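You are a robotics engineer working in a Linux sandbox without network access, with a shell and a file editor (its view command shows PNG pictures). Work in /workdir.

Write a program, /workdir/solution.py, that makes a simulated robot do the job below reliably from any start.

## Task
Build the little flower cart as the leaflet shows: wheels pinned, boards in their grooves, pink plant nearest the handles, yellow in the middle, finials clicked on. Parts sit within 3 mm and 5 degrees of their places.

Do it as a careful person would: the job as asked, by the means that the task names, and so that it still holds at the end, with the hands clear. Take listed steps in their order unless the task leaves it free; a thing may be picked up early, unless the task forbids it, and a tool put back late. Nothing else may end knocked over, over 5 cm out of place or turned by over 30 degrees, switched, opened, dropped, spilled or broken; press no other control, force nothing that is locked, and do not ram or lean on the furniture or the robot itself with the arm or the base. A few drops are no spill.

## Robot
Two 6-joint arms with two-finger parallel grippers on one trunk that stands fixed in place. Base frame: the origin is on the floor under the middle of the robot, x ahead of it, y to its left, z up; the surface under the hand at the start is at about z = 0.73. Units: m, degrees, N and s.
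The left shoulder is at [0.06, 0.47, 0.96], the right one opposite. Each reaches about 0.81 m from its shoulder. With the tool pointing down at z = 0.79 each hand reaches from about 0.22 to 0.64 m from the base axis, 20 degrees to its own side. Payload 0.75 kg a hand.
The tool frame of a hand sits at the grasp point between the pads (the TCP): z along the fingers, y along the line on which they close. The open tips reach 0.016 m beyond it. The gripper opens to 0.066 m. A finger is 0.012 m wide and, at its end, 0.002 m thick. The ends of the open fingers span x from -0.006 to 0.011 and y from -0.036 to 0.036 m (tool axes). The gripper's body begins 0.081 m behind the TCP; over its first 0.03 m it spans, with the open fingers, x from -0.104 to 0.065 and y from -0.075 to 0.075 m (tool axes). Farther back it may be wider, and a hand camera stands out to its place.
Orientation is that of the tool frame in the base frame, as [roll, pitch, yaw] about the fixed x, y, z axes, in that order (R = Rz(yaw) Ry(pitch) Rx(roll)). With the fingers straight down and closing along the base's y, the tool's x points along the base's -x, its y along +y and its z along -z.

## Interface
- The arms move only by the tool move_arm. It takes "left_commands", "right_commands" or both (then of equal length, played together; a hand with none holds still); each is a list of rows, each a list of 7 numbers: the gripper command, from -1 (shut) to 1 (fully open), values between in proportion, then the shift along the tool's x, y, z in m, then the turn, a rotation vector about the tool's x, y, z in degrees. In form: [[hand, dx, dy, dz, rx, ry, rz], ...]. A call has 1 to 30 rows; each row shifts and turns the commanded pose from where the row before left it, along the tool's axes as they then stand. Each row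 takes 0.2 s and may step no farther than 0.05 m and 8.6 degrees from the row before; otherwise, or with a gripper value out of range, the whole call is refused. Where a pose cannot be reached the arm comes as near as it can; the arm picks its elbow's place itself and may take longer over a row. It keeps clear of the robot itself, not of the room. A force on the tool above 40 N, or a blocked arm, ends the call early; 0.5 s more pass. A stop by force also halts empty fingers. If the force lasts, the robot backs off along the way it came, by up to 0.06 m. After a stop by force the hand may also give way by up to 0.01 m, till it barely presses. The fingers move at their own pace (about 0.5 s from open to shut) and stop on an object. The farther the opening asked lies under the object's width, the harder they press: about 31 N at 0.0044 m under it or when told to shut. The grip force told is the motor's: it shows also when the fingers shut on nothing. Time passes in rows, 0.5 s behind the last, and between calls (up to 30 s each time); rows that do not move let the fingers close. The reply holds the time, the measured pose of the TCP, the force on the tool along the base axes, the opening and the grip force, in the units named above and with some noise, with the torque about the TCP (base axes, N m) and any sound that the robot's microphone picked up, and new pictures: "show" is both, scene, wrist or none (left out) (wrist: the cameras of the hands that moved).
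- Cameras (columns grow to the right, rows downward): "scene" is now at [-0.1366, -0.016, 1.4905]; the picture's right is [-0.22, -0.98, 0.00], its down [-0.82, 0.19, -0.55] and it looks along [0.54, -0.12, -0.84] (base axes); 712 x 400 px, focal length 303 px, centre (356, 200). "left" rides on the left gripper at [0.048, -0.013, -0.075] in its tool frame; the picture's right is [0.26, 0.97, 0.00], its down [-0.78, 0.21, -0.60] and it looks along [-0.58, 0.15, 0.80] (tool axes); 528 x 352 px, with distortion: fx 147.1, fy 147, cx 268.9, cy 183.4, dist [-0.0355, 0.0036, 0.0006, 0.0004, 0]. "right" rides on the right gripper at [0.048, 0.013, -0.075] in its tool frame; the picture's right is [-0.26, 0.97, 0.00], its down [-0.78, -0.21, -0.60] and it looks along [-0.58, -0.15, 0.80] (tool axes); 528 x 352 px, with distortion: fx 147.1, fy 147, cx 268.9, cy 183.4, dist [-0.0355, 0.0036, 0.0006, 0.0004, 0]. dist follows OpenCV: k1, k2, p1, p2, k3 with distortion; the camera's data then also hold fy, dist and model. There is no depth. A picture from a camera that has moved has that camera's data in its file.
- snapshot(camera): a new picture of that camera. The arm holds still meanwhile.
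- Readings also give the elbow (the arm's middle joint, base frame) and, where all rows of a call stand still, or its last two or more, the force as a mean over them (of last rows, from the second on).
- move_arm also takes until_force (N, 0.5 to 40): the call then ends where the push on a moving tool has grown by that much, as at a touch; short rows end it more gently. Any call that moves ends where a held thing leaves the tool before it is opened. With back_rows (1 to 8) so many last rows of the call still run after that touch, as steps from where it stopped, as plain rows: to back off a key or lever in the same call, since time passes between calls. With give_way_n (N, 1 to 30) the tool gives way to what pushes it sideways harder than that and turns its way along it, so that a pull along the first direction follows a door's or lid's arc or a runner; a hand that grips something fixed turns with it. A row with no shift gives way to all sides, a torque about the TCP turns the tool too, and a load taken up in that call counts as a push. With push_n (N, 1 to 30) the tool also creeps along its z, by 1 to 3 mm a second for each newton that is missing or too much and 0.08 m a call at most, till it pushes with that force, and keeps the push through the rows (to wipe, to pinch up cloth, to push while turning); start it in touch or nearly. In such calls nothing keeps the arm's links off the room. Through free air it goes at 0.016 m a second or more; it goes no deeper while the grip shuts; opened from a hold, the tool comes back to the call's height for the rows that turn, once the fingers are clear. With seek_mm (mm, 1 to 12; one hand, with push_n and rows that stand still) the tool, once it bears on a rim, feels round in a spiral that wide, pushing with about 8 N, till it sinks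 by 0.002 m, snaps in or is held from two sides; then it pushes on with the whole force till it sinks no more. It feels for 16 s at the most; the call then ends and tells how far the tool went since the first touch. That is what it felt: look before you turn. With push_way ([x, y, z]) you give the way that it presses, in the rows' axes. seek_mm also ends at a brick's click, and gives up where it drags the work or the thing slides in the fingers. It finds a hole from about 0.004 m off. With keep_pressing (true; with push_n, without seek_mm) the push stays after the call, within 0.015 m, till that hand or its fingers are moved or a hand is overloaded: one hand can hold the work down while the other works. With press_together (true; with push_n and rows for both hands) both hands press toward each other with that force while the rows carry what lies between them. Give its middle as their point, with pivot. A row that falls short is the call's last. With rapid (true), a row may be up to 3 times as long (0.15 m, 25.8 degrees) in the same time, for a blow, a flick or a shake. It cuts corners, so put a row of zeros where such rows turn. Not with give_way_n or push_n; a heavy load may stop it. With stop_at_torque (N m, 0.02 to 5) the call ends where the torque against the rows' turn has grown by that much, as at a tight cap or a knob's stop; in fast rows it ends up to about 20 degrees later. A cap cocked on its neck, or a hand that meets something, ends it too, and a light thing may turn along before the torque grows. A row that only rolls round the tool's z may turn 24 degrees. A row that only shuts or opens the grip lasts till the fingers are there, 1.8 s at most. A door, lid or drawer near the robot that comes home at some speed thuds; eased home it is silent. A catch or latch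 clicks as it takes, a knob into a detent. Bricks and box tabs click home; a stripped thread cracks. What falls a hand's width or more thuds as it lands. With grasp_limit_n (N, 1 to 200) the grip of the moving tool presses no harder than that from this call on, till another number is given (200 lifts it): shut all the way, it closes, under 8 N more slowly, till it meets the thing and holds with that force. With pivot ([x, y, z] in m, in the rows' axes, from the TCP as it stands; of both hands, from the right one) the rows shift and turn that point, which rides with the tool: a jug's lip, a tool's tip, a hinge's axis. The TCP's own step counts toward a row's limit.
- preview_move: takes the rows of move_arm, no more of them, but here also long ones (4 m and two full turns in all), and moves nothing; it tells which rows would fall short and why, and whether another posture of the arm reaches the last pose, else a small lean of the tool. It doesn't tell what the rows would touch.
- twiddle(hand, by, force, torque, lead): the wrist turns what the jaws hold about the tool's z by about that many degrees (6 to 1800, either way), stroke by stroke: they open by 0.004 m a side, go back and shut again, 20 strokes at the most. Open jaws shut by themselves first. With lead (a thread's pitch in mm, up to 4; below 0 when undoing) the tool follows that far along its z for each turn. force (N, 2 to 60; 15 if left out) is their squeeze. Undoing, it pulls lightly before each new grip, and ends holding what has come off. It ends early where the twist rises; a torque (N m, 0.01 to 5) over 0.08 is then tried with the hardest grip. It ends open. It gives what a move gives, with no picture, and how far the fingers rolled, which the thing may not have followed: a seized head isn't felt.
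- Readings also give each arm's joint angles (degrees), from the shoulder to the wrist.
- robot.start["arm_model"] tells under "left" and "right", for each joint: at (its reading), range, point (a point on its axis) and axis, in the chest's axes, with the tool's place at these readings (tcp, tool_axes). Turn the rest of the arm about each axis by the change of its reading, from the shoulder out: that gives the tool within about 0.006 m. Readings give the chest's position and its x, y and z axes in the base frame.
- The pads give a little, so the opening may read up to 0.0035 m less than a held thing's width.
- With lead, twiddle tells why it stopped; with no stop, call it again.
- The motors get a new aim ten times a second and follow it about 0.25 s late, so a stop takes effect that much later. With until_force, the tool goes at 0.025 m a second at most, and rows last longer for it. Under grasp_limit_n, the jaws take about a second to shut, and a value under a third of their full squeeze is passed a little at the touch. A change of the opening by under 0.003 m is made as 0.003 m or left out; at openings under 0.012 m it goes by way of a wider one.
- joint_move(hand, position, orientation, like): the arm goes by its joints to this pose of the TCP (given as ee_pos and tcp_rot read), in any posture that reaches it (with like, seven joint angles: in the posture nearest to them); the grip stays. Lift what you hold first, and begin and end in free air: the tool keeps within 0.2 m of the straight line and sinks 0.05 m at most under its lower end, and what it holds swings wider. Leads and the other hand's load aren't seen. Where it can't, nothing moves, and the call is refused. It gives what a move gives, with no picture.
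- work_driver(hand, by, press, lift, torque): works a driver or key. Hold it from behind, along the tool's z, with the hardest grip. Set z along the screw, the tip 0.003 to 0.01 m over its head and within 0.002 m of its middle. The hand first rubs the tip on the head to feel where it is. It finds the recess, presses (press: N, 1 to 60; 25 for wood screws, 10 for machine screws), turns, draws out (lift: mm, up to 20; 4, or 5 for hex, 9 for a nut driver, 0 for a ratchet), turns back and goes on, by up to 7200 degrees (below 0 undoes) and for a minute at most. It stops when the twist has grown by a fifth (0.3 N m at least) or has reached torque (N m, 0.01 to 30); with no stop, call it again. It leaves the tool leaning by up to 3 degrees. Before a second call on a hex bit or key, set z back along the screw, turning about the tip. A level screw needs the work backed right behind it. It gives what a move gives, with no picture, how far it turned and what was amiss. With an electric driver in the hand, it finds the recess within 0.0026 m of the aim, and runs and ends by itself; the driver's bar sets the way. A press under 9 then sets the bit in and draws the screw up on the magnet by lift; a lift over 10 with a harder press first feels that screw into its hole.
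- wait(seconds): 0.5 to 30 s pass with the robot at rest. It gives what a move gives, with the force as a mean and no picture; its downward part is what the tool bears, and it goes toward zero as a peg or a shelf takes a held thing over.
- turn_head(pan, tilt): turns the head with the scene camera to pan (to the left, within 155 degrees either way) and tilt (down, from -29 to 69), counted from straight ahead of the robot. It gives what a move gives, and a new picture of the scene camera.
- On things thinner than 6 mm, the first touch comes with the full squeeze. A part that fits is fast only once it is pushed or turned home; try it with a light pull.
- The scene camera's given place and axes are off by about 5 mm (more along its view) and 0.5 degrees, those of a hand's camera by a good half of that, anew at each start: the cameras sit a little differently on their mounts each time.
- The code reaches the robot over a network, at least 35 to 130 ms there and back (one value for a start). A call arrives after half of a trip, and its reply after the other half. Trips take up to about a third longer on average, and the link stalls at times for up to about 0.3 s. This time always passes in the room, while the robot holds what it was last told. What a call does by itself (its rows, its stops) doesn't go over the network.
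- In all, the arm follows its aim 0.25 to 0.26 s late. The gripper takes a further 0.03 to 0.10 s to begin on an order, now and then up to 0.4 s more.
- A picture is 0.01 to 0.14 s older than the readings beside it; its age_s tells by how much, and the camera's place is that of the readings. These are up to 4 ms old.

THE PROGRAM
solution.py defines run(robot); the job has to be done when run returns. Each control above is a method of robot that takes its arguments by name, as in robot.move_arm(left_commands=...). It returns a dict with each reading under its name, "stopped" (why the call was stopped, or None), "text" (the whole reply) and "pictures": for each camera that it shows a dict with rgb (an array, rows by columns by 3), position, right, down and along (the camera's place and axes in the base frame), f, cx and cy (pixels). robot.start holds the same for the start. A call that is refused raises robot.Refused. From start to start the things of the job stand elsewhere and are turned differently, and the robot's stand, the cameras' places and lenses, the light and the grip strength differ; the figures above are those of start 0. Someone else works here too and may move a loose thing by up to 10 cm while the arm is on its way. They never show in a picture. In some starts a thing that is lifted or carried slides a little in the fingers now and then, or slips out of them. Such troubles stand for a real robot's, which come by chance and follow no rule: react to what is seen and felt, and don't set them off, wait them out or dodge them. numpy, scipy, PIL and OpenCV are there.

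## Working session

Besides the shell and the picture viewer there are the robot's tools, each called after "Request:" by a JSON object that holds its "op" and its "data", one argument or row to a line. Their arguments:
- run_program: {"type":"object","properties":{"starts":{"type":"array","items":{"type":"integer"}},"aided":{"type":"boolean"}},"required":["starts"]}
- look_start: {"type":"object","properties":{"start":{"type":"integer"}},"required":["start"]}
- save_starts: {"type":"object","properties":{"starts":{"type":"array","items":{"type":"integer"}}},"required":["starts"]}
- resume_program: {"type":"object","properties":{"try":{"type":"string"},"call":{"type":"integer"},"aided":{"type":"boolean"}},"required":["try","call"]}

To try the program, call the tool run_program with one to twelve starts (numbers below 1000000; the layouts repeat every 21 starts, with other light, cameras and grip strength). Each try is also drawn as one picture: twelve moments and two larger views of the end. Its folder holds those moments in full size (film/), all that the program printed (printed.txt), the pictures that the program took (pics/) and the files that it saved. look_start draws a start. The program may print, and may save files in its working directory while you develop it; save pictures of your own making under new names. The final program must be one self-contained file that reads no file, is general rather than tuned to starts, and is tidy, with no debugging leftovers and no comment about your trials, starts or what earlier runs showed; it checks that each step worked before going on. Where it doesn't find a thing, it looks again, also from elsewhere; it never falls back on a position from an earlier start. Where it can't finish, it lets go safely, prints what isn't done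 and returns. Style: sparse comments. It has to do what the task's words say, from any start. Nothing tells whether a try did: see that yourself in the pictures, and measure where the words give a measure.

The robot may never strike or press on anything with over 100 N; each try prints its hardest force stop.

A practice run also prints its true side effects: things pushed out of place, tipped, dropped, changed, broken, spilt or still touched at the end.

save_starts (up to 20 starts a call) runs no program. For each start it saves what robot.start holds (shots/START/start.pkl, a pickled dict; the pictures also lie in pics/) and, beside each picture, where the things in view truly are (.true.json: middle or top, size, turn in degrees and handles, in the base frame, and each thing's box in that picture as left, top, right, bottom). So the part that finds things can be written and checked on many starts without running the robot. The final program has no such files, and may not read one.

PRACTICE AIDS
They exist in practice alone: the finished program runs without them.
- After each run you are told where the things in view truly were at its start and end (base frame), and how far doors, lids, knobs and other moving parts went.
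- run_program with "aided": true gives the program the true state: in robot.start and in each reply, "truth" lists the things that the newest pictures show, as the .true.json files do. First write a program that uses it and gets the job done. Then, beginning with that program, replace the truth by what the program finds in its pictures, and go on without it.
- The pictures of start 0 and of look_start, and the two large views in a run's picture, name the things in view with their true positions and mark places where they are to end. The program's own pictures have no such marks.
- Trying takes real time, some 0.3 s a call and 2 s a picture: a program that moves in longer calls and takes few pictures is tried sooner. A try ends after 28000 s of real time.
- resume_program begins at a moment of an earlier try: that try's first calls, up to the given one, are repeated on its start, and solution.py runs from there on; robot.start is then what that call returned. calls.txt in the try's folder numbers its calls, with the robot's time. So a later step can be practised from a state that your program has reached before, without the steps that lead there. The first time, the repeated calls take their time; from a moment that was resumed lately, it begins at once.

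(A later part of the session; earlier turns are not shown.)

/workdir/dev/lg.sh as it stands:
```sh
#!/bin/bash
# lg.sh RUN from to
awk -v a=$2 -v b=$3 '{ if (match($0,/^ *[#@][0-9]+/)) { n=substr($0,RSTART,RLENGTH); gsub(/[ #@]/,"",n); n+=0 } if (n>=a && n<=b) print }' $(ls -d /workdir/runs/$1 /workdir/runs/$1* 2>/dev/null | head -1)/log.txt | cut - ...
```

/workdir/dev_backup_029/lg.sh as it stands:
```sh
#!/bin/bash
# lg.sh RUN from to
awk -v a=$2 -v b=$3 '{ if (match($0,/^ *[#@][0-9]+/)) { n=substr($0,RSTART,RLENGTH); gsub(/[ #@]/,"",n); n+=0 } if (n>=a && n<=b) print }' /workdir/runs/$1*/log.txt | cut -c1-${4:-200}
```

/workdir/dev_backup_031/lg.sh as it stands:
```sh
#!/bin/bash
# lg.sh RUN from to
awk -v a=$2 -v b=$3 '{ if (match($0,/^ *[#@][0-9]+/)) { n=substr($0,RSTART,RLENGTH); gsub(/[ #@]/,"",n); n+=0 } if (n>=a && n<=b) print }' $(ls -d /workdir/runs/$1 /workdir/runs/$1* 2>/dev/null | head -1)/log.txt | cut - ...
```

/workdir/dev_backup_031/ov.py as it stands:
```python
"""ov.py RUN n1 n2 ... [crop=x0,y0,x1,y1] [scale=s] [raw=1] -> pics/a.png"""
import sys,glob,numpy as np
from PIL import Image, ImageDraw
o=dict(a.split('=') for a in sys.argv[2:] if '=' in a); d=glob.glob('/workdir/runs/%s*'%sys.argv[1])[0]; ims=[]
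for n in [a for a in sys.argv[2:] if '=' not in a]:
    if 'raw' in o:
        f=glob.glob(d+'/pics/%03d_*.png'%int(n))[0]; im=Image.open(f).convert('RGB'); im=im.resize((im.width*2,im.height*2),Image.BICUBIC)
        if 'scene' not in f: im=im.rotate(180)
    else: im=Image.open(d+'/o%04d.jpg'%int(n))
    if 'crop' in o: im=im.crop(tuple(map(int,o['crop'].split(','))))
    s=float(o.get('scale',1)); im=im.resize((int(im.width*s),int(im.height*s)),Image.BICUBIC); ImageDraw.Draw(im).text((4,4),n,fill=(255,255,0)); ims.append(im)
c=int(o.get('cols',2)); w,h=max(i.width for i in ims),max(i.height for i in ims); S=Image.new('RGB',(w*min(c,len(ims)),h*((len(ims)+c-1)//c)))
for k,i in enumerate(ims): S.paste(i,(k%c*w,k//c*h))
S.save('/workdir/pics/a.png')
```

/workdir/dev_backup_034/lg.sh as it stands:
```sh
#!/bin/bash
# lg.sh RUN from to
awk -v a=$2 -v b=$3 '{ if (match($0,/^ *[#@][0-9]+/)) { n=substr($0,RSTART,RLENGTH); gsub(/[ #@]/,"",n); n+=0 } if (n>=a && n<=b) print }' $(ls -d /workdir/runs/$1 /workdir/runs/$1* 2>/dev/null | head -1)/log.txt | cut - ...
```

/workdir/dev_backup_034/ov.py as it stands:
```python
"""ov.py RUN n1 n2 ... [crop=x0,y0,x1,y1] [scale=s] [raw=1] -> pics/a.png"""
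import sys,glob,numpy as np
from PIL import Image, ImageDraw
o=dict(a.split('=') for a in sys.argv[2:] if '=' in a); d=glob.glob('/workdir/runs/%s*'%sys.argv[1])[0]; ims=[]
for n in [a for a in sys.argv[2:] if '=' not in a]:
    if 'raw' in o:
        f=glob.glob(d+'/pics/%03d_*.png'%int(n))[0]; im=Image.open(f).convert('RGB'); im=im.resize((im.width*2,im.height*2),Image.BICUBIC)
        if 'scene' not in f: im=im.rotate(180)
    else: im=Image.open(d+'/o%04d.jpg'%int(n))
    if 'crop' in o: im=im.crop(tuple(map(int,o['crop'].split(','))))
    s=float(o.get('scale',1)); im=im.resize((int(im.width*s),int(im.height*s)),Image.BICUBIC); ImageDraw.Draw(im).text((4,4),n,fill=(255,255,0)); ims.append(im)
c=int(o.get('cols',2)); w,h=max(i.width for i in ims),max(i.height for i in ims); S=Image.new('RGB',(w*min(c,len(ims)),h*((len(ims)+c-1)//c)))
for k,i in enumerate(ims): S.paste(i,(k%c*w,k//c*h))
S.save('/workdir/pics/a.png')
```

Request:
{"op": "run_program", "data": {
  "starts": [23,26,30,33,34,36,37,39,45,69,50,42],
  "aided": true
}}

```text
start 23: the program ran to its end; ended at 2274 s after 1780 calls; force stops 0; side effects: none; picture: runs/035_start23/film.png
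truly, at the start (base frame, m): cart chassis middle [0.48, 0.059, 0.777], turned -83.0 degrees; side board middle [0.376, 0.36, 0.755], turned -99.0 degrees; side board middle [0.425, 0.353, 0.755], turned -99.0 degrees; tail board middle [0.475, 0.346, 0.755], turned -99.0 degrees; cart wheel middle [0.564, -0.249, 0.782], turned -86.0 degrees; canopy pole middle [0.572, -0.358, 0.813], turned -86.0 degrees; cart wheel middle [0.624, -0.245, 0.782], turned -86.0 degrees; canopy pole middle [0.631, -0.354, 0.813], turned -86.0 degrees; striped canopy middle [0.67, 0.185, 0.754], turned -90.0 degrees; pink potted plant middle [0.411, -0.171, 0.766], turned 176.0 degrees; yellow potted plant middle [0.44, -0.373, 0.766], turned 97.0 degrees; purple potted plant middle [0.228, -0.233, 0.766], turned -97.0 degrees; ball finial middle [0.629, 0.373, 0.739], turned -156.0 degrees; ball finial middle [0.661, 0.474, 0.739], turned -173.0 degrees; drip pan middle [0.45, -0.845, 0.736], turned -90.0 degrees; candelabra foot middle [0.505, -0.715, 0.789], turned -90.0 degrees
truly, at the end (base frame, m): cart chassis middle [0.347, 0.024, 0.777], turned -90.0 degrees; side board middle [0.305, 0.003, 0.805], turned -90.0 degrees; side board middle [0.389, 0.003, 0.805], turned -90.0 degrees; tail board middle [0.346, 0.093, 0.805], turned 1.0 degrees; cart wheel middle [0.409, -0.037, 0.768], turned -90.0 degrees; linch pin middle [0.266, -0.037, 0.774], turned -63.0 degrees; canopy pole middle [0.348, -0.106, 0.863], turned -54.0 degrees; cart wheel middle [0.286, -0.037, 0.768], turned -90.0 degrees; linch pin middle [0.427, -0.036, 0.774], turned 106.0 degrees; canopy pole middle [0.346, 0.112, 0.863], turned -43.0 degrees; striped canopy middle [0.347, 0.003, 0.907],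 turned -90.0 degrees; pink potted plant middle [0.346, 0.057, 0.822], turned 171.0 degrees; yellow potted plant middle [0.347, 0.003, 0.822], turned -178.0 degrees; purple potted plant middle [0.347, -0.051, 0.822], turned -50.0 degrees; ball finial middle [0.347, 0.113, 0.944], turned 105.0 degrees; ball finial middle [0.348, -0.107, 0.944], turned 114.0 degrees
Trouble with fitting a side board: left arm: it found no way there; nothing moved
Trouble with fitting a purple plant: right arm: stopped in row 6 (right hand): the held thing left the tool; the commanded pose is now the measured one
The flower cart is built.

start 26: the program ran to its end; ended at 2139 s after 1712 calls; force stops 0; side effects: none; picture: runs/035_start26/film.png
truly, at the start (base frame, m): cart chassis middle [0.515, 0.126, 0.777], turned -90.0 degrees; side board middle [0.357, 0.44, 0.755], turned -118.0 degrees; side board middle [0.401, 0.416, 0.755], turned -118.0 degrees; tail board middle [0.445, 0.393, 0.755], turned -118.0 degrees; cart wheel middle [0.6, -0.107, 0.782], turned -98.0 degrees; linch pin middle [0.422, -0.126, 0.736], turned -10.0 degrees; canopy pole middle [0.584, -0.216, 0.813], turned -98.0 degrees; cart wheel middle [0.659, -0.115, 0.782], turned -98.0 degrees; canopy pole middle [0.644, -0.224, 0.813], turned -98.0 degrees; striped canopy middle [0.67, 0.285, 0.754], turned -90.0 degrees; pink potted plant middle [0.317, 0.017, 0.766], turned -172.0 degrees; yellow potted plant middle [0.342, -0.186, 0.766], turned 174.0 degrees; purple potted plant middle [0.339, 0.132, 0.766], turned 156.0 degrees; ball finial middle [0.544, 0.399, 0.739], turned -176.0 degrees; column sleeve middle [0.545, -0.335, 0.757], turned -90.0 degrees; wheel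 rack middle [0.623, -0.156, 0.743], turned -98.0 degrees
truly, at the end (base frame, m): cart chassis middle [0.348, 0.02, 0.777], turned -89.0 degrees; side board middle [0.306, -0.001, 0.805], turned 91.0 degrees; side board middle [0.391, -0.001, 0.805], turned 91.0 degrees; tail board middle [0.348, 0.089, 0.805], turned -179.0 degrees; cart wheel middle [0.41, -0.04, 0.768], turned -89.0 degrees; linch pin middle [0.43, -0.04, 0.774], turned 176.0 degrees; canopy pole middle [0.35, -0.11, 0.863], turned -81.0 degrees; cart wheel middle [0.287, -0.042, 0.768], turned -89.0 degrees; canopy pole middle [0.347, 0.108, 0.863], turned -41.0 degrees; striped canopy middle [0.349, -0.001, 0.907], turned -90.0 degrees; pink potted plant middle [0.348, 0.052, 0.822], turned -161.0 degrees; yellow potted plant middle [0.348, -0.001, 0.822], turned 139.0 degrees; purple potted plant middle [0.349, -0.053, 0.822], turned 18.0 degrees; ball finial middle [0.348, 0.108, 0.944], turned -143.0 degrees; ball finial middle [0.35, -0.111, 0.944], turned 133.0 degrees; board rack middle [0.401, 0.416, 0.739], turned -118.0 degrees
The flower cart is built.

start 30: the program ran to its end; ended at 2454 s after 1957 calls; force stops 0; side effects: none; picture: runs/035_start30/film.png
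truly, at the start (base frame, m): cart chassis middle [0.419, 0.096, 0.777], turned 11.0 degrees; side board middle [0.465, 0.334, 0.755], turned -92.0 degrees; side board middle [0.515, 0.332, 0.755], turned -92.0 degrees; tail board middle [0.565, 0.33, 0.755], turned -92.0 degrees; cart wheel middle [0.555, -0.2, 0.782], turned -90.0 degrees; linch pin middle [0.389, -0.145, 0.736], turned 168.0 degrees; canopy pole middle [0.555, -0.31, 0.813], turned -90.0 degrees; cart wheel middle [0.615, -0.2, 0.782], turned -90.0 degrees; canopy pole middle [0.615, -0.31, 0.813], turned -90.0 degrees; striped canopy middle [0.67, 0.185, 0.754], turned -90.0 degrees; pink potted plant middle [0.351, -0.387, 0.766], turned -105.0 degrees; yellow potted plant middle [0.451, -0.152, 0.766], turned -151.0 degrees; purple potted plant middle [0.3, -0.233, 0.766], turned -175.0 degrees; ball finial middle [0.325, 0.278, 0.739], turned -113.0 degrees; ball finial middle [0.66, 0.418, 0.739], turned 133.0 degrees; board rack middle [0.515, 0.332, 0.739], turned -92.0 degrees
truly, at the end (base frame, m): cart chassis middle [0.35, 0.025, 0.777], turned -91.0 degrees; side board middle [0.308, 0.004, 0.805], turned -91.0 degrees; side board middle [0.392, 0.003, 0.805], turned -91.0 degrees; tail board middle [0.351, 0.094, 0.805], turned -1.0 degrees; cart wheel middle [0.411, -0.037, 0.768], turned -91.0 degrees; canopy pole middle [0.348, -0.105, 0.863], turned -57.0 degrees; cart wheel middle [0.288, -0.035, 0.769], turned -91.0 degrees; linch pin middle [0.43, -0.037, 0.774], turned -92.0 degrees; canopy pole middle [0.352, 0.113, 0.863], turned -31.0 degrees; striped canopy middle [0.35, 0.004, 0.907], turned -91.0 degrees; pink potted plant middle [0.35, 0.057, 0.822], turned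 -138.0 degrees; yellow potted plant middle [0.35, 0.003, 0.822], turned -146.0 degrees; purple potted plant middle [0.349, -0.049, 0.822], turned -106.0 degrees; ball finial middle [0.352, 0.113, 0.944], turned 107.0 degrees; ball finial middle [0.348, -0.106, 0.944], turned 126.0 degrees; flower dish middle [0.475, -0.55, 0.738], turned -90.0 degrees
The flower cart is built.

start 33: the program ran to its end; ended at 1982 s after 1525 calls; force stops 0; side effects: none; picture: runs/035_start33/film.png
truly, at the start (base frame, m): cart chassis middle [0.523, 0.073, 0.777], turned 10.0 degrees; side board middle [0.439, 0.323, 0.755], turned -79.0 degrees; side board middle [0.488, 0.333, 0.755], turned -79.0 degrees; tail board middle [0.538, 0.342, 0.755], turned -79.0 degrees; cart wheel middle [0.568, -0.127, 0.782], turned -123.0 degrees; linch pin middle [0.535, -0.178, 0.756], turned -123.0 degrees; canopy pole middle [0.509, -0.22, 0.813], turned -123.0 degrees; cart wheel middle [0.618, -0.159, 0.782], turned -123.0 degrees; canopy pole middle [0.559, -0.252, 0.813], turned -123.0 degrees; striped canopy middle [0.732, 0.336, 0.754], turned 17.0 degrees; pink potted plant middle [0.495, -0.329, 0.766], turned 5.0 degrees; yellow potted plant middle [0.387, -0.268, 0.766], turned 22.0 degrees; purple potted plant middle [0.427, -0.171, 0.766], turned 59.0 degrees; ball finial middle [0.299, 0.383, 0.739], turned -133.0 degrees; ball finial middle [0.676, 0.496, 0.739], turned 74.0 degrees; board rack middle [0.488, 0.333, 0.739], turned -79.0 degrees
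truly, at the end (base frame, m): cart chassis middle [0.348, 0.023, 0.777], turned -90.0 degrees; side board middle [0.306, 0.002, 0.805], turned -90.0 degrees; side board middle [0.39, 0.002, 0.805], turned -90.0 degrees; tail board middle [0.347, 0.092, 0.805], turned 1.0 degrees; cart wheel middle [0.41, -0.037, 0.768], turned -90.0 degrees; canopy pole middle [0.348, -0.107, 0.863], turned -101.0 degrees; cart wheel middle [0.287, -0.038, 0.768], turned -90.0 degrees; linch pin middle [0.428, -0.037, 0.774], turned 60.0 degrees; striped canopy middle [0.348, 0.002, 0.907], turned -90.0 degrees; pink potted plant middle [0.348, 0.055, 0.822], turned 20.0 degrees; yellow potted plant middle [0.348, 0.003, 0.822], turned -8.0 degrees; purple potted plant middle [0.348, -0.05, 0.822], turned 57.0 degrees; ball finial middle [0.347, 0.112, 0.944], turned 161.0 degrees; ball finial middle [0.348, -0.107, 0.944], turned 151.0 degrees; flower dish middle [0.475, -0.5, 0.738], turned -90.0 degrees; candelabra foot middle [0.505, -0.665, 0.789], turned -90.0 degrees
The flower cart is built.

start 34: the program ran to its end; ended at 2025 s after 1620 calls; force stops 0; side effects: none; picture: runs/035_start34/film.png
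truly, at the start (base frame, m): cart chassis middle [0.507, 0.027, 0.777], turned -93.0 degrees; side board middle [0.413, 0.337, 0.755], turned -84.0 degrees; side board middle [0.463, 0.343, 0.755], turned -84.0 degrees; tail board middle [0.513, 0.348, 0.755], turned -84.0 degrees; cart wheel middle [0.551, -0.244, 0.782], turned -91.0 degrees; linch pin middle [0.479, -0.224, 0.736], turned 42.0 degrees; canopy pole middle [0.55, -0.354, 0.813], turned -91.0 degrees; cart wheel middle [0.611, -0.244, 0.782], turned -91.0 degrees; canopy pole middle [0.61, -0.354, 0.813], turned -91.0 degrees; striped canopy middle [0.67, 0.185, 0.754], turned -90.0 degrees; pink potted plant middle [0.336, -0.142, 0.766], turned 46.0 degrees; yellow potted plant middle [0.387, -0.298, 0.766], turned -12.0 degrees; purple potted plant middle [0.401, -0.214, 0.766], turned -178.0 degrees; ball finial middle [0.383, 0.114, 0.739], turned -83.0 degrees; board rack middle [0.463, 0.343, 0.739], turned -84.0 degrees; wheel rack middle [0.58, -0.289, 0.743], turned -91.0 degrees
truly, at the end (base frame, m): cart chassis middle [0.351, 0.026, 0.777], turned -90.0 degrees; side board middle [0.31, 0.005, 0.805], turned -90.0 degrees; side board middle [0.394, 0.006, 0.805], turned -90.0 degrees; cart wheel middle [0.413, -0.034, 0.768], turned -90.0 degrees; linch pin middle [0.432, -0.034, 0.774], turned -165.0 degrees; canopy pole middle [0.352, -0.104, 0.863], turned -51.0 degrees; cart wheel middle [0.29, -0.035, 0.769], turned -90.0 degrees; linch pin middle [0.271, -0.034, 0.774], turned -31.0 degrees; striped canopy middle [0.352, 0.005, 0.907], turned -90.0 degrees; pink potted plant middle [0.351, 0.058, 0.822], turned 86.0 degrees; yellow potted plant middle [0.351, 0.005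, 0.822], turned -50.0 degrees; purple potted plant middle [0.352, -0.047, 0.822], turned 153.0 degrees; ball finial middle [0.352, 0.115, 0.944], turned 173.0 degrees; ball finial middle [0.352, -0.104, 0.944], turned 131.0 degrees; flower dish middle [0.475, -0.55, 0.738], turned -90.0 degrees; leaflet middle [0.423, 0.791, 0.863], turned 180.0 degrees
The flower cart is built.

start 36: the program ran to its end; ended at 2101 s after 1673 calls; force stops 0; side effects: none; picture: runs/035_start36/film.png
truly, at the start (base frame, m): cart chassis middle [0.513, 0.014, 0.777], turned -91.0 degrees; side board middle [0.449, 0.309, 0.755], turned -84.0 degrees; side board middle [0.499, 0.315, 0.755], turned -84.0 degrees; tail board middle [0.548, 0.321, 0.755], turned -84.0 degrees; cart wheel middle [0.512, -0.202, 0.782], turned -84.0 degrees; canopy pole middle [0.524, -0.311, 0.813], turned -84.0 degrees; cart wheel middle [0.571, -0.195, 0.782], turned -84.0 degrees; canopy pole middle [0.583, -0.305, 0.813], turned -84.0 degrees; striped canopy middle [0.67, 0.185, 0.754], turned -90.0 degrees; pink potted plant middle [0.341, 0.012, 0.766], turned -152.0 degrees; yellow potted plant middle [0.39, -0.381, 0.766], turned -94.0 degrees; purple potted plant middle [0.328, -0.092, 0.766], turned 134.0 degrees; ball finial middle [0.374, 0.121, 0.739], turned -113.0 degrees; ball finial middle [0.368, 0.434, 0.739], turned -96.0 degrees; board rack middle [0.499, 0.315, 0.739], turned -84.0 degrees; wheel rack middle [0.546, -0.243, 0.743], turned -84.0 degrees
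truly, at the end (base frame, m): cart chassis middle [0.354, 0.028, 0.777], turned -89.0 degrees; side board middle [0.312, 0.007, 0.805], turned -89.0 degrees; side board middle [0.396, 0.009, 0.805], turned -89.0 degrees; cart wheel middle [0.416, -0.032, 0.768], turned -89.0 degrees; linch pin middle [0.274, -0.034, 0.774], turned -61.0 degrees; canopy pole middle [0.356, -0.102, 0.863], turned -52.0 degrees; cart wheel middle [0.293, -0.033, 0.768], turned -89.0 degrees; linch pin middle [0.436, -0.031, 0.774], turned -137.0 degrees; striped canopy middle [0.354, 0.008, 0.907], turned -89.0 degrees; pink potted plant middle [0.353, 0.06, 0.822], turned -160.0 degrees; yellow potted plant middle [0.355, 0.008, 0.822], turned -123.0 degrees; purple potted plant middle [0.355, -0.046, 0.822], turned 135.0 degrees; ball finial middle [0.356, -0.102, 0.944], turned 137.0 degrees; ball finial middle [0.353, 0.117, 0.944], turned -139.0 degrees; flower dish middle [0.475, -0.55, 0.738], turned -90.0 degrees; leaflet middle [0.423, 0.791, 0.863], turned 180.0 degrees
The flower cart is built.

start 37: the program ran to its end; ended at 2024 s after 1552 calls; force stops 0; side effects: none; picture: runs/035_start37/film.png
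truly, at the start (base frame, m): cart chassis middle [0.362, -0.071, 0.777], turned -80.0 degrees; side board middle [0.428, 0.364, 0.755], turned -88.0 degrees; side board middle [0.478, 0.366, 0.755], turned -88.0 degrees; tail board middle [0.528, 0.368, 0.755], turned -88.0 degrees; cart wheel middle [0.525, -0.234, 0.782], turned -81.0 degrees; linch pin middle [0.534, -0.293, 0.756], turned -81.0 degrees; canopy pole middle [0.542, -0.343, 0.813], turned -81.0 degrees; cart wheel middle [0.584, -0.225, 0.782], turned -81.0 degrees; canopy pole middle [0.601, -0.333, 0.813], turned -81.0 degrees; striped canopy middle [0.656, 0.207, 0.754], turned -89.0 degrees; pink potted plant middle [0.391, -0.446, 0.766], turned -96.0 degrees; yellow potted plant middle [0.447, -0.319, 0.766], turned -62.0 degrees; purple potted plant middle [0.31, -0.279, 0.766], turned 113.0 degrees; ball finial middle [0.57, 0.169, 0.739], turned 18.0 degrees; ball finial middle [0.476, 0.115, 0.739], turned -64.0 degrees; board rack middle [0.478, 0.366, 0.739], turned -88.0 degrees
truly, at the end (base frame, m): cart chassis middle [0.35, 0.021, 0.777], turned -90.0 degrees; side board middle [0.308, 0.0, 0.805], turned -90.0 degrees; side board middle [0.392, 0.0, 0.805], turned -90.0 degrees; cart wheel middle [0.411, -0.039, 0.768], turned -90.0 degrees; linch pin middle [0.27, -0.04, 0.774], turned -37.0 degrees; canopy pole middle [0.351, -0.109, 0.863], turned -51.0 degrees; cart wheel middle [0.289, -0.04, 0.769], turned -90.0 degrees; linch pin middle [0.431, -0.039, 0.774], turned -143.0 degrees; striped canopy middle [0.35, 0.0, 0.907], turned -90.0 degrees; pink potted plant middle [0.35, 0.054, 0.822], turned 15.0 degrees; yellow potted plant middle [0.35, 0.0, 0.822],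 turned 12.0 degrees; purple potted plant middle [0.351, -0.053, 0.822], turned 75.0 degrees; ball finial middle [0.35, 0.11, 0.944], turned -144.0 degrees; ball finial middle [0.351, -0.109, 0.944], turned 135.0 degrees; flower dish middle [0.475, -0.55, 0.738], turned -90.0 degrees; leaflet middle [0.423, 0.791, 0.863], turned 180.0 degrees
Trouble with bringing the chassis within reach: right arm: stopped (right hand): the held thing left the tool; the commanded pose is now the measured one
Trouble with fitting a purple plant: the purple plant is not where it was
The flower cart is built.

start 39: the program ran to its end; ended at 1758 s after 1459 calls; force stops 0; side effects: none; picture: runs/035_start39/film.png
truly, at the start (base frame, m): cart chassis middle [0.394, 0.005, 0.777], turned -96.0 degrees; side board middle [0.435, 0.279, 0.755], turned -92.0 degrees; side board middle [0.485, 0.277, 0.755], turned -92.0 degrees; tail board middle [0.535, 0.275, 0.755], turned -92.0 degrees; cart wheel middle [0.56, -0.189, 0.782], turned -58.0 degrees; canopy pole middle [0.617, -0.282, 0.813], turned -58.0 degrees; cart wheel middle [0.611, -0.157, 0.782], turned -58.0 degrees; canopy pole middle [0.668, -0.251, 0.813], turned -58.0 degrees; striped canopy middle [0.681, 0.393, 0.754], turned 73.0 degrees; pink potted plant middle [0.427, -0.217, 0.766], turned 169.0 degrees; yellow potted plant middle [0.348, -0.337, 0.766], turned 77.0 degrees; purple potted plant middle [0.475, -0.367, 0.766], turned 169.0 degrees; ball finial middle [0.367, 0.188, 0.739], turned -161.0 degrees; drip pan middle [0.45, -0.845, 0.736], turned -90.0 degrees; candelabra foot middle [0.505, -0.715, 0.789], turned -90.0 degrees; drip pan middle [0.45, -0.927, 0.736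], turned -90.0 degrees
truly, at the end (base frame, m): cart chassis middle [0.339, 0.022, 0.777], turned -90.0 degrees; side board middle [0.297, 0.001, 0.805], turned -90.0 degrees; side board middle [0.381, 0.001, 0.805], turned -90.0 degrees; cart wheel middle [0.401, -0.039, 0.768], turned -90.0 degrees; linch pin middle [0.259, -0.038, 0.774], turned -60.0 degrees; canopy pole middle [0.339, -0.108, 0.863], turned -30.0 degrees; cart wheel middle [0.277, -0.039, 0.768], turned 90.0 degrees; linch pin middle [0.419, -0.039, 0.774], turned 93.0 degrees; striped canopy middle [0.339, 0.001, 0.907], turned -90.0 degrees; pink potted plant middle [0.34, 0.053, 0.822], turned -149.0 degrees; yellow potted plant middle [0.34, 0.001, 0.822], turned 37.0 degrees; purple potted plant middle [0.339, -0.051, 0.822], turned 172.0 degrees; ball finial middle [0.339, -0.109, 0.944], turned 46.0 degrees; ball finial middle [0.34, 0.11, 0.944], turned 95.0 degrees; flower dish middle [0.475, -0.55, 0.738], turned -90.0 degrees; leaflet middle [0.423, 0.791, 0.863], turned 180.0 degrees
The flower cart is built.

start 45: the program ran to its end; ended at 1935 s after 981 calls; force stops 0; side effects: none; picture: runs/035_start45/film.png
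truly, at the start (base frame, m): cart chassis middle [0.363, 0.062, 0.777], turned 80.0 degrees; side board middle [0.346, 0.33, 0.755], turned -82.0 degrees; side board middle [0.395, 0.337, 0.755], turned -82.0 degrees; tail board middle [0.445, 0.344, 0.755], turned -82.0 degrees; cart wheel middle [0.621, -0.067, 0.782], turned -91.0 degrees; canopy pole middle [0.618, -0.177, 0.813], turned -91.0 degrees; cart wheel middle [0.681, -0.068, 0.782], turned -91.0 degrees; linch pin middle [0.515, -0.28, 0.736], turned -179.0 degrees; canopy pole middle [0.678, -0.178, 0.813], turned -91.0 degrees; striped canopy middle [0.591, 0.26, 0.754], turned -104.0 degrees; pink potted plant middle [0.474, -0.136, 0.766], turned 13.0 degrees; yellow potted plant middle [0.386, -0.362, 0.766], turned -170.0 degrees; purple potted plant middle [0.443, -0.217, 0.766], turned -78.0 degrees; ball finial middle [0.506, 0.491, 0.739], turned 143.0 degrees; ball finial middle [0.523, -0.013, 0.739], turned 106.0 degrees; board rack middle [0.395, 0.337, 0.739], turned -82.0 degrees
truly, at the end (base frame, m): cart chassis middle [0.352, 0.017, 0.777], turned -90.0 degrees; side board middle [0.346, 0.33, 0.755], turned -82.0 degrees; side board middle [0.395, 0.337, 0.755], turned -82.0 degrees; tail board middle [0.445, 0.344, 0.755], turned -82.0 degrees; cart wheel middle [0.413, -0.044, 0.768], turned 90.0 degrees; linch pin middle [0.359, -0.198, 0.736], turned 110.0 degrees; canopy pole middle [0.55, -0.225, 0.813], turned -85.0 degrees; cart wheel middle [0.598, -0.138, 0.768], turned -102.0 degrees; canopy pole middle [0.609, -0.236, 0.813], turned -99.0 degrees; striped canopy middle [0.591, 0.26, 0.754], turned -104.0 degrees; pink potted plant middle [0.32, -0.264, 0.766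], turned 73.0 degrees; yellow potted plant middle [0.386, -0.362, 0.766], turned -170.0 degrees; purple potted plant middle [0.443, -0.217, 0.766], turned -78.0 degrees; ball finial middle [0.506, 0.491, 0.739], turned 143.0 degrees; ball finial middle [0.523, -0.013, 0.739], turned 106.0 degrees; flower dish middle [0.475, -0.55, 0.738], turned -90.0 degrees
Trouble with fitting a wheel: right arm: stopped (right hand): the held thing left the tool; the commanded pose is now the measured one
Trouble with fitting a wheel: the wheel is not to be seen
Not done: fitting a wheel, fitting a linch pin, fitting a linch pin, fitting a tail board, fitting a side board, fitting a side board, fitting a pink plant, fitting a yellow plant, fitting a purple plant, fitting a pole, fitting a pole, fitting a canopy, fitting a finial, fitting a finial, clicking the finials on, putting the wheel rack back, the last check

start 69: the program ran to its end; ended at 1929 s after 1575 calls; force stops 0; side effects: none; picture: runs/035_start69/film.png
truly, at the start (base frame, m): cart chassis middle [0.434, 0.073, 0.777], turned -90.0 degrees; side board middle [0.371, 0.382, 0.755], turned -127.0 degrees; side board middle [0.412, 0.352, 0.755], turned -127.0 degrees; tail board middle [0.452, 0.322, 0.755], turned -127.0 degrees; cart wheel middle [0.587, -0.213, 0.782], turned -73.0 degrees; canopy pole middle [0.619, -0.318, 0.813], turned -73.0 degrees; cart wheel middle [0.645, -0.195, 0.782], turned -73.0 degrees; canopy pole middle [0.676, -0.301, 0.813], turned -73.0 degrees; striped canopy middle [0.648, 0.175, 0.754], turned -87.0 degrees; pink potted plant middle [0.416, -0.116, 0.766], turned 127.0 degrees; yellow potted plant middle [0.373, -0.379, 0.766],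 turned -90.0 degrees; purple potted plant middle [0.257, -0.159, 0.766], turned -69.0 degrees; board rack middle [0.412, 0.352, 0.739], turned -127.0 degrees; column sleeve middle [0.545, -0.435, 0.757], turned -90.0 degrees; wheel rack middle [0.629, -0.247, 0.743], turned -73.0 degrees
truly, at the end (base frame, m): cart chassis middle [0.346, 0.027, 0.777], turned -89.0 degrees; side board middle [0.305, 0.005, 0.805], turned 91.0 degrees; side board middle [0.389, 0.007, 0.805], turned 91.0 degrees; cart wheel middle [0.41, -0.032, 0.768], turned -89.0 degrees; canopy pole middle [0.349, -0.103, 0.863], turned -40.0 degrees; cart wheel middle [0.286, -0.035, 0.769], turned -89.0 degrees; linch pin middle [0.428, -0.032, 0.774], turned 81.0 degrees; striped canopy middle [0.347, 0.006, 0.907], turned -89.0 degrees; pink potted plant middle [0.346, 0.059, 0.822], turned 137.0 degrees; yellow potted plant middle [0.346, 0.006, 0.822], turned -120.0 degrees; purple potted plant middle [0.348, -0.046, 0.822], turned -129.0 degrees; ball finial middle [0.349, -0.102, 0.944], turned 111.0 degrees; ball finial middle [0.345, 0.115, 0.944], turned -161.0 degrees; flower dish middle [0.475, -0.55, 0.738], turned -90.0 degrees; leaflet middle [0.423, 0.791, 0.863], turned 180.0 degrees; board rack middle [0.412, 0.352, 0.739], turned -127.0 degrees
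The flower cart is built.

start 50: the program ran to its end; ended at 1888 s after 1618 calls; force stops 0; side effects: none; picture: runs/035_start50/film.png
truly, at the start (base frame, m): cart chassis middle [0.453, 0.061, 0.777], turned 34.0 degrees; side board middle [0.51, 0.381, 0.755], turned -94.0 degrees; side board middle [0.56, 0.378, 0.755], turned -94.0 degrees; tail board middle [0.61, 0.375, 0.755], turned -94.0 degrees; cart wheel middle [0.585, -0.164, 0.782], turned -85.0 degrees; canopy pole middle [0.595, -0.273, 0.813], turned -85.0 degrees; cart wheel middle [0.645, -0.158, 0.782], turned -85.0 degrees; canopy pole middle [0.655, -0.268, 0.813], turned -85.0 degrees; striped canopy middle [0.712, 0.172, 0.754], turned -90.0 degrees; pink potted plant middle [0.51, -0.242, 0.766], turned 177.0 degrees; yellow potted plant middle [0.516, -0.36, 0.766], turned -127.0 degrees; purple potted plant middle [0.404, -0.315, 0.766], turned -61.0 degrees; ball finial middle [0.367, 0.395, 0.739], turned 101.0 degrees; ball finial middle [0.403, 0.351, 0.739], turned 92.0 degrees; drip pan middle [0.5, -0.795, 0.736], turned -90.0 degrees; candelabra foot middle [0.555, -0.665, 0.789], turned -90.0 degrees
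truly, at the end (base frame, m): cart chassis middle [0.352, 0.022, 0.777], turned -90.0 degrees; side board middle [0.31, 0.001, 0.805], turned -90.0 degrees; side board middle [0.394, 0.001, 0.805], turned -90.0 degrees; tail board middle [0.352, 0.091, 0.805], turned 0.0 degrees; cart wheel middle [0.413, -0.039, 0.768], turned -90.0 degrees; linch pin middle [0.271, -0.039, 0.774], turned -60.0 degrees; canopy pole middle [0.352, -0.108, 0.863], turned -60.0 degrees; cart wheel middle [0.29, -0.039, 0.769], turned -90.0 degrees; linch pin middle [0.432, -0.039, 0.774], turned 79.0 degrees; striped canopy middle [0.352, 0.001, 0.907], turned -90.0 degrees; pink potted plant middle [0.352, 0.054, 0.822], turned -157.0 degrees; yellow potted plant middle [0.352, 0.002, 0.822], turned -108.0 degrees; purple potted plant middle [0.352, -0.051, 0.822], turned 16.0 degrees; ball finial middle [0.353, 0.109, 0.944], turned 131.0 degrees; ball finial middle [0.352, -0.108, 0.944], turned 133.0 degrees; flower dish middle [0.525, -0.5, 0.738], turned -90.0 degrees
Trouble with fitting a wheel: no hand can get at the wheel
The flower cart is built.

start 42: the program ran to its end; ended at 1976 s after 1516 calls; force stops 0; side effects: none; picture: runs/035_start42/film.png
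truly, at the start (base frame, m): cart chassis middle [0.443, 0.02, 0.777], turned 89.0 degrees; side board middle [0.423, 0.309, 0.755], turned -87.0 degrees; side board middle [0.473, 0.312, 0.755], turned -87.0 degrees; tail board middle [0.523, 0.315, 0.755], turned -87.0 degrees; cart wheel middle [0.552, -0.227, 0.782], turned -88.0 degrees; canopy pole middle [0.556, -0.337, 0.813], turned -88.0 degrees; cart wheel middle [0.612, -0.224, 0.782], turned -88.0 degrees; canopy pole middle [0.616, -0.334, 0.813], turned -88.0 degrees; striped canopy middle [0.625, 0.213, 0.754], turned -93.0 degrees; pink potted plant middle [0.468, -0.198, 0.766], turned -85.0 degrees; yellow potted plant middle [0.32, -0.331, 0.766], turned -66.0 degrees; purple potted plant middle [0.36, -0.244, 0.766], turned 62.0 degrees; ball finial middle [0.597, 0.478, 0.739], turned -61.0 degrees; ball finial middle [0.607, 0.045, 0.739], turned 159.0 degrees; wheel rack middle [0.584, -0.27, 0.743], turned -88.0 degrees; column sleeve middle [0.545, -0.435, 0.757], turned -90.0 degrees
truly, at the end (base frame, m): cart chassis middle [0.346, 0.02, 0.777], turned -89.0 degrees; side board middle [0.304, -0.002, 0.805], turned -89.0 degrees; side board middle [0.388, 0.0, 0.805], turned -89.0 degrees; tail board middle [0.346, 0.089, 0.805], turned 1.0 degrees; cart wheel middle [0.408, -0.04, 0.768], turned -89.0 degrees; linch pin middle [0.267, -0.042, 0.774], turned -49.0 degrees; canopy pole middle [0.348, -0.11, 0.863], turned -51.0 degrees; cart wheel middle [0.286, -0.042, 0.768], turned -89.0 degrees; linch pin middle [0.428, -0.04, 0.774], turned 109.0 degrees; striped canopy middle [0.347, -0.001, 0.907], turned -89.0 degrees; pink potted plant middle [0.346, 0.052, 0.822],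 turned -70.0 degrees; yellow potted plant middle [0.347, 0.0, 0.822], turned -111.0 degrees; purple potted plant middle [0.347, -0.053, 0.822], turned 26.0 degrees; ball finial middle [0.346, 0.108, 0.944], turned -147.0 degrees; ball finial middle [0.349, -0.11, 0.944], turned 136.0 degrees; flower dish middle [0.475, -0.55, 0.738], turned -90.0 degrees
The flower cart is built.
```

```bash
cd /workdir; grep -n "TAKE\|RECOVER\|STOP\|TRUTH\|STEP\|find wheel\|SITS\|RELEASED" runs/035_start45/log.txt | cut -c1-170 | head -70
```

```text
1:#0 0s STEP 0 cpu 0
2:#10 22s TRUTH side board [395.,337.,755.] -82.0
3:#10 22s TRUTH cart wheel [681.,-68.,782.] -91.0
4:#10 22s TRUTH canopy pole [678.,-178.,813.] -91.0
5:#10 22s TRUTH ball finial [523.,-13.,739.] 106.0
6:#10 22s find wheel rack [663.6 -106.6 730.0 | 0.0 0.0 -91.5]
15:#15 48s TRUTH linch pin [563.,-173.,736.] -98.0
29:#47 133s STEP 1 cpu 29
31:#50 141s TAKE pink plant right cost 0.4 g2 skew 0 [475.8 -132.5 730.0 | 0.0 -0.0 -0.1] tilt 15 15
37:#90 187s TAKE chassis left cost 0.1 g7 skew 0 [367.3 85.9 730.0 | 0.0 0.0 79.7] tilt 0 0
43:#140 242s TAKE chassis right cost 0.3 g2 skew 0 [365.1 76.0 730.0 | 0.0 0.0 -7.7] tilt 15 15
49:#195 305s STEP 2 cpu 35
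51:#196 305s TAKE pole right cost 0.2 g2 skew 0 [618.2 -174.4 736.1 | 0.3 0.1 -91.6] tilt 15 15
56:#225 335s TAKE wheel right cost 1.8 g4 skew -14 [614.0 -78.5 781.9 | 90.6 0.0 -93.0] tilt 25 10
74:#283 390s RELEASED wheel [[0.8,-1.,0.4],[0.8,-1.,0.3]] [40.1 61.2 39.0 | 91.8 -80.0 -2.0]
75:#283 390s STEP 3 cpu 41
79:#289 399s TAKE linch pin right cost 1.4 g20 skew 0 [559.6 -172.0 735.7 | 179.7 90.0 -8.1] tilt 8 8
85:#328 441s TAKE wheel rack right cost 3.3 g23 skew -14 [646.0 -125.6 730.0 | 0.0 0.0 -96.7] tilt 20 20
89:#358 471s TAKE wheel right cost 1.4 g3 skew 14 [615.6 -127.1 782.0 | 90.5 0.0 -97.2] tilt 18 0
90:#364 482s TRUTH leaflet [829.,-5.,863.] -90.0
93:#376 492s STOP stopped (right hand): the held thing left the tool; the commanded pose is now the measured one
95:#376 492s RECOVER right arm: stopped (right hand): the held thing left the tool; the commanded pose is now the measured one
96:#384 510s TRUTH cart wheel [598.,-138.,768.] -102.0
97:#384 510s find wheel [568.2 -131.1 793.5 | 90.7 0.0 79.1]
100:#390 524s find wheel rack [587.6 -166.2 730.0 | 0.0 -0.0 -99.9]
101:#390 524s find wheel False
103:#394 536s find wheel False
105:#398 550s find wheel [567.8 -131.2 793.4 | 90.1 0.0 80.8]
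107:#403 565s find wheel False
109:#407 571s find wheel False
114:#419 592s SITS wheel False
117:#428 612s SITS wheel False
118:#432 625s find wheel [567.4 -131.4 793.4 | 89.9 0.1 80.3]
120:#437 638s find wheel False
122:#441 647s find wheel False
124:#445 655s find wheel False
126:#449 665s find wheel False
128:#453 671s find wheel False
130:#457 676s find wheel False
132:#461 684s find wheel False
134:#465 693s find wheel False
136:#470 706s find wheel False
138:#474 716s find wheel False
140:#480 730s find wheel False
142:#485 744s find wheel False
144:#489 752s find wheel False
146:#493 761s find wheel False
148:#501 786s find wheel False
150:#506 796s find wheel False
152:#510 803s find wheel False
154:#517 821s find wheel False
156:#524 838s find wheel False
158:#528 846s find wheel False
160:#532 854s find wheel False
162:#537 867s find wheel False
164:#541 874s find wheel False
166:#545 882s find wheel False
168:#550 894s find wheel False
171:#557 912s SITS wheel False
174:#566 928s SITS wheel False
175:#566 928s RECOVER the wheel is not to be seen
176:#572 944s find wheel [564.4 -130.2 793.9 | 89.2 0.0 80.0]
179:#579 959s find wheel False
181:#585 974s find wheel False
183:#589 988s find wheel [565.0 -130.3 793.7 | 89.7 0.0 80.2]
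185:#594 1002s find wheel False
187:#598 1012s find wheel False
190:#603 1022s SITS wheel False
193:#612 1039s SITS wheel False
194:#616 1051s find wheel [564.3 -130.5 794.0 | 89.0 0.0 80.0]
```

View /workdir/runs/035_start45/film.png

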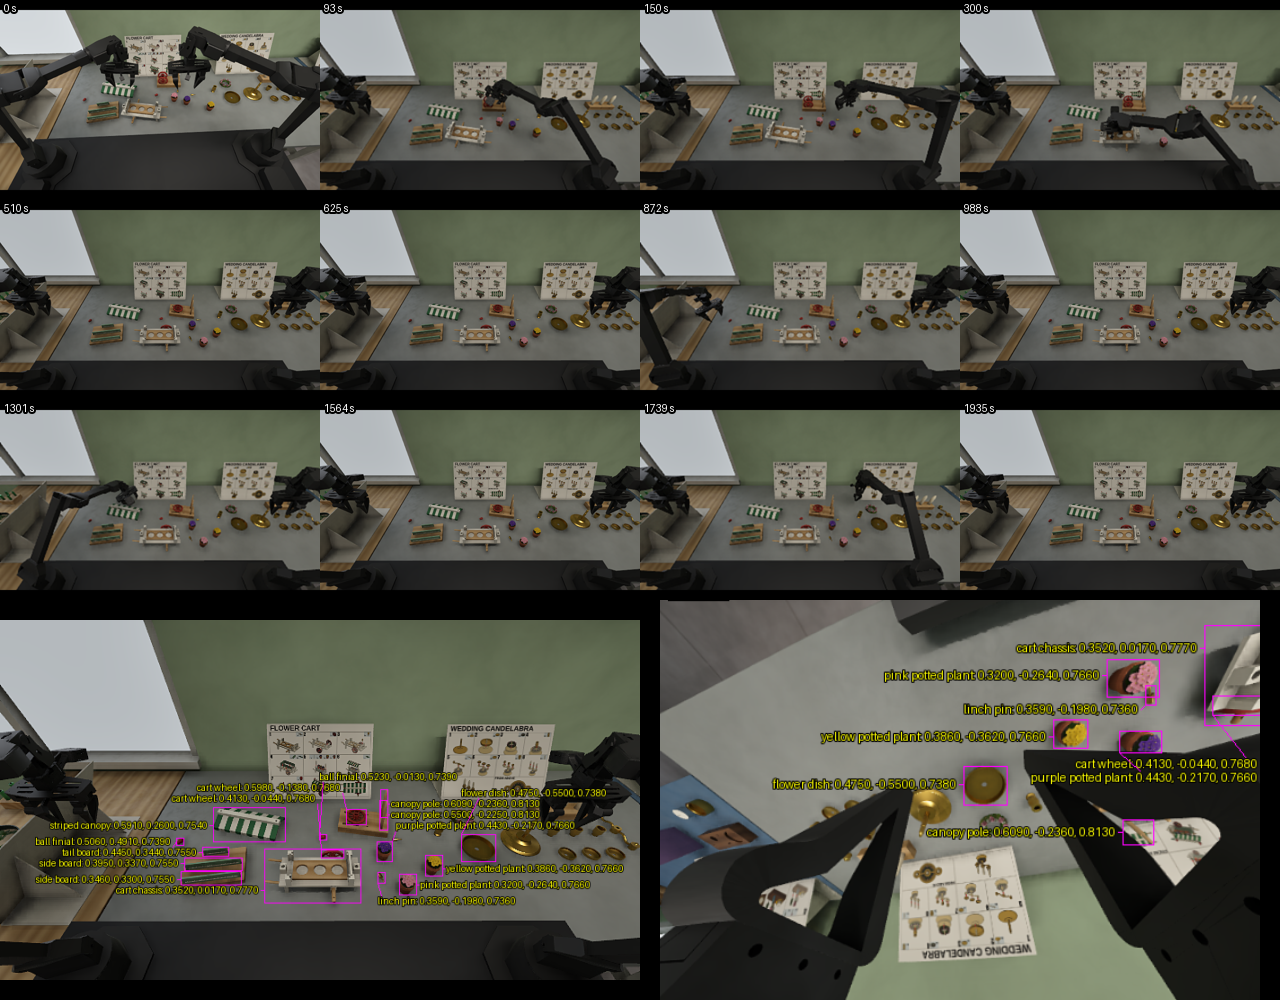

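```bash
cd /workdir && dev/lg.sh 035_start45 358 410 420; python dev/ov.py 035_start45 390 394 403 407 scale=0.7
```

```text
  @358 right: f0.93 {no 0.56>0.55} wheelR 0.64/269~1.5 chassi 0.67/56~0.3 yellow 0.94/13~0.5 !wheel 0.14/74~0.3 wheel 0.56/179~1.6 ;
#358 471s TAKE wheel right cost 1.4 g3 skew 14 [615.6 -127.1 782.0 | 90.5 0.0 -97.2] tilt 18 0
#364 482s TRUTH leaflet [829.,-5.,863.] -90.0
  @364 right: f0.96 {no 0.60>0.62} wheelR 0.81/133~2.0 canopy 0.80/21~1.3 !wheel 0.19/30~0.8 !wheel 0.30/97~2.0 ; {no 0.31>0.37} !wheel 0.31/96~0.1 ; (wheel 0.69)
#371 488s gap 7.4
#376 492s STOP stopped (right hand): the held thing left the tool; the commanded pose is now the measured one
  @368 right: f0.95 {no 0.60>0.63} wheelR 0.79/120~0.3 canopy 0.86/24~0.2 !wheel 0.27/16~0.1 !wheel 0.32/105~0.2 ; {no 0.29>0.38} !wheel 0.29/105~0.2 ; (wheel 0.65)
#376 492s RECOVER right arm: stopped (right hand): the held thing left the tool; the commanded pose is now the measured one
#384 510s TRUTH cart wheel [598.,-138.,768.] -102.0
#384 510s find wheel [568.2 -131.1 793.5 | 90.7 0.0 79.1]
  @384 scene: (wheel 0.46) (board 0.63) (canopy 0.79) (chassi 0.71) (pink 0.67) (yellow 0.53) (purple 0.59) (finial 0.45) (finial 0.38) (linch 0.25) (linch 0.34) wheel 0.70/36~0.8 ; (wheel 0.49)
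  @385 scene: (wheel 0.52) (board 0.63) (canopy 0.79) (chassi 0.70) (pink 0.67) (yellow 0.53) (purple 0.59) (finial 0.45) (finial 0.37) (linch 0.24) (wheel 0.48) (linch 0.34)
#390 524s find wheel rack [587.6 -166.2 730.0 | 0.0 -0.0 -99.9]
#390 524s find wheel False
  @390 right: f0.98 {no 0.60>0.75} !wheelR 0.12/167~3.7 canopy 0.94/235~1.6 chassi 0.78/297~0.4 !wheel 0.41/74~0.3 pole 0.73/73~4.8 !wheel 0.20/100~0.6 ; <wheel [34.5, 17.1, 35.4, 17.2, 35.7, 16.7]> wheelR 0.70/166~3.3 ; (wheel 0.57) <wheel [1.2, 1.1, 0.9]> !wheel 0.08/45~0.4 ; !wheel 0.13/101~0.3 ; !wheel 0.06/56~0.2 ;
#394 536s find wheel False
  @394 right: f0.96 wheelR 0.69/187~0.5 yellow 0.86/21~1.0 purple 0.67/52~0.6 pole 0.91/35~0.5 pole 0.87/12~0.6 ; <wheel [4.4, 5.9, 4.8]> !wheel 0.21/133~0.1 ; <wheel [0.7, 0.5]> !wheel 0.07/33~0.4 ; <wheel [1.7, 2.1]> !wheel 0.17/36~0.9 ;
#398 550s find wheel [567.8 -131.2 793.4 | 90.1 0.0 80.8]
  @398 scene: (wheel 0.60) (board 0.63) (canopy 0.80) (chassi 0.70) (pink 0.67) (yellow 0.54) (purple 0.59) (finial 0.45) (finial 0.38) (linch 0.24) (linch 0.34) wheel 0.62/39~0.7 ; (wheel 0.49)
#403 565s find wheel False
  @403 right: f0.97 wheelR 0.73/164~0.5 canopy 0.94/235~0.6 chassi 0.76/291~1.1 wheel 0.44/73~0.8 pole 0.69/73~0.6 !wheel 0.20/74~0.2 ; <wheel [1.0, 0.9, 1.3]> !wheel 0.12/42~0.2 ; !wheel 0.02/54~0.1 ; !wheel 0.08/98~0.4 ;
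#407 571s find wheel False
  @407 right: f0.97 wheelR 0.64/212~0.1 canopy 0.93/235~0.2 chassi 0.75/296~0.3 wheel 0.41/73~0.2 pole 0.73/72~0.1 ; <wheel [1.1, 0.5, 0.7, 0.8]> !wheel 0.06/45~0.1 ; <wheel [2.8, 2.0, 3.1]> !wheel 0.08/121~0.3 ; !wheel 0.09/103~0.7 ;
```

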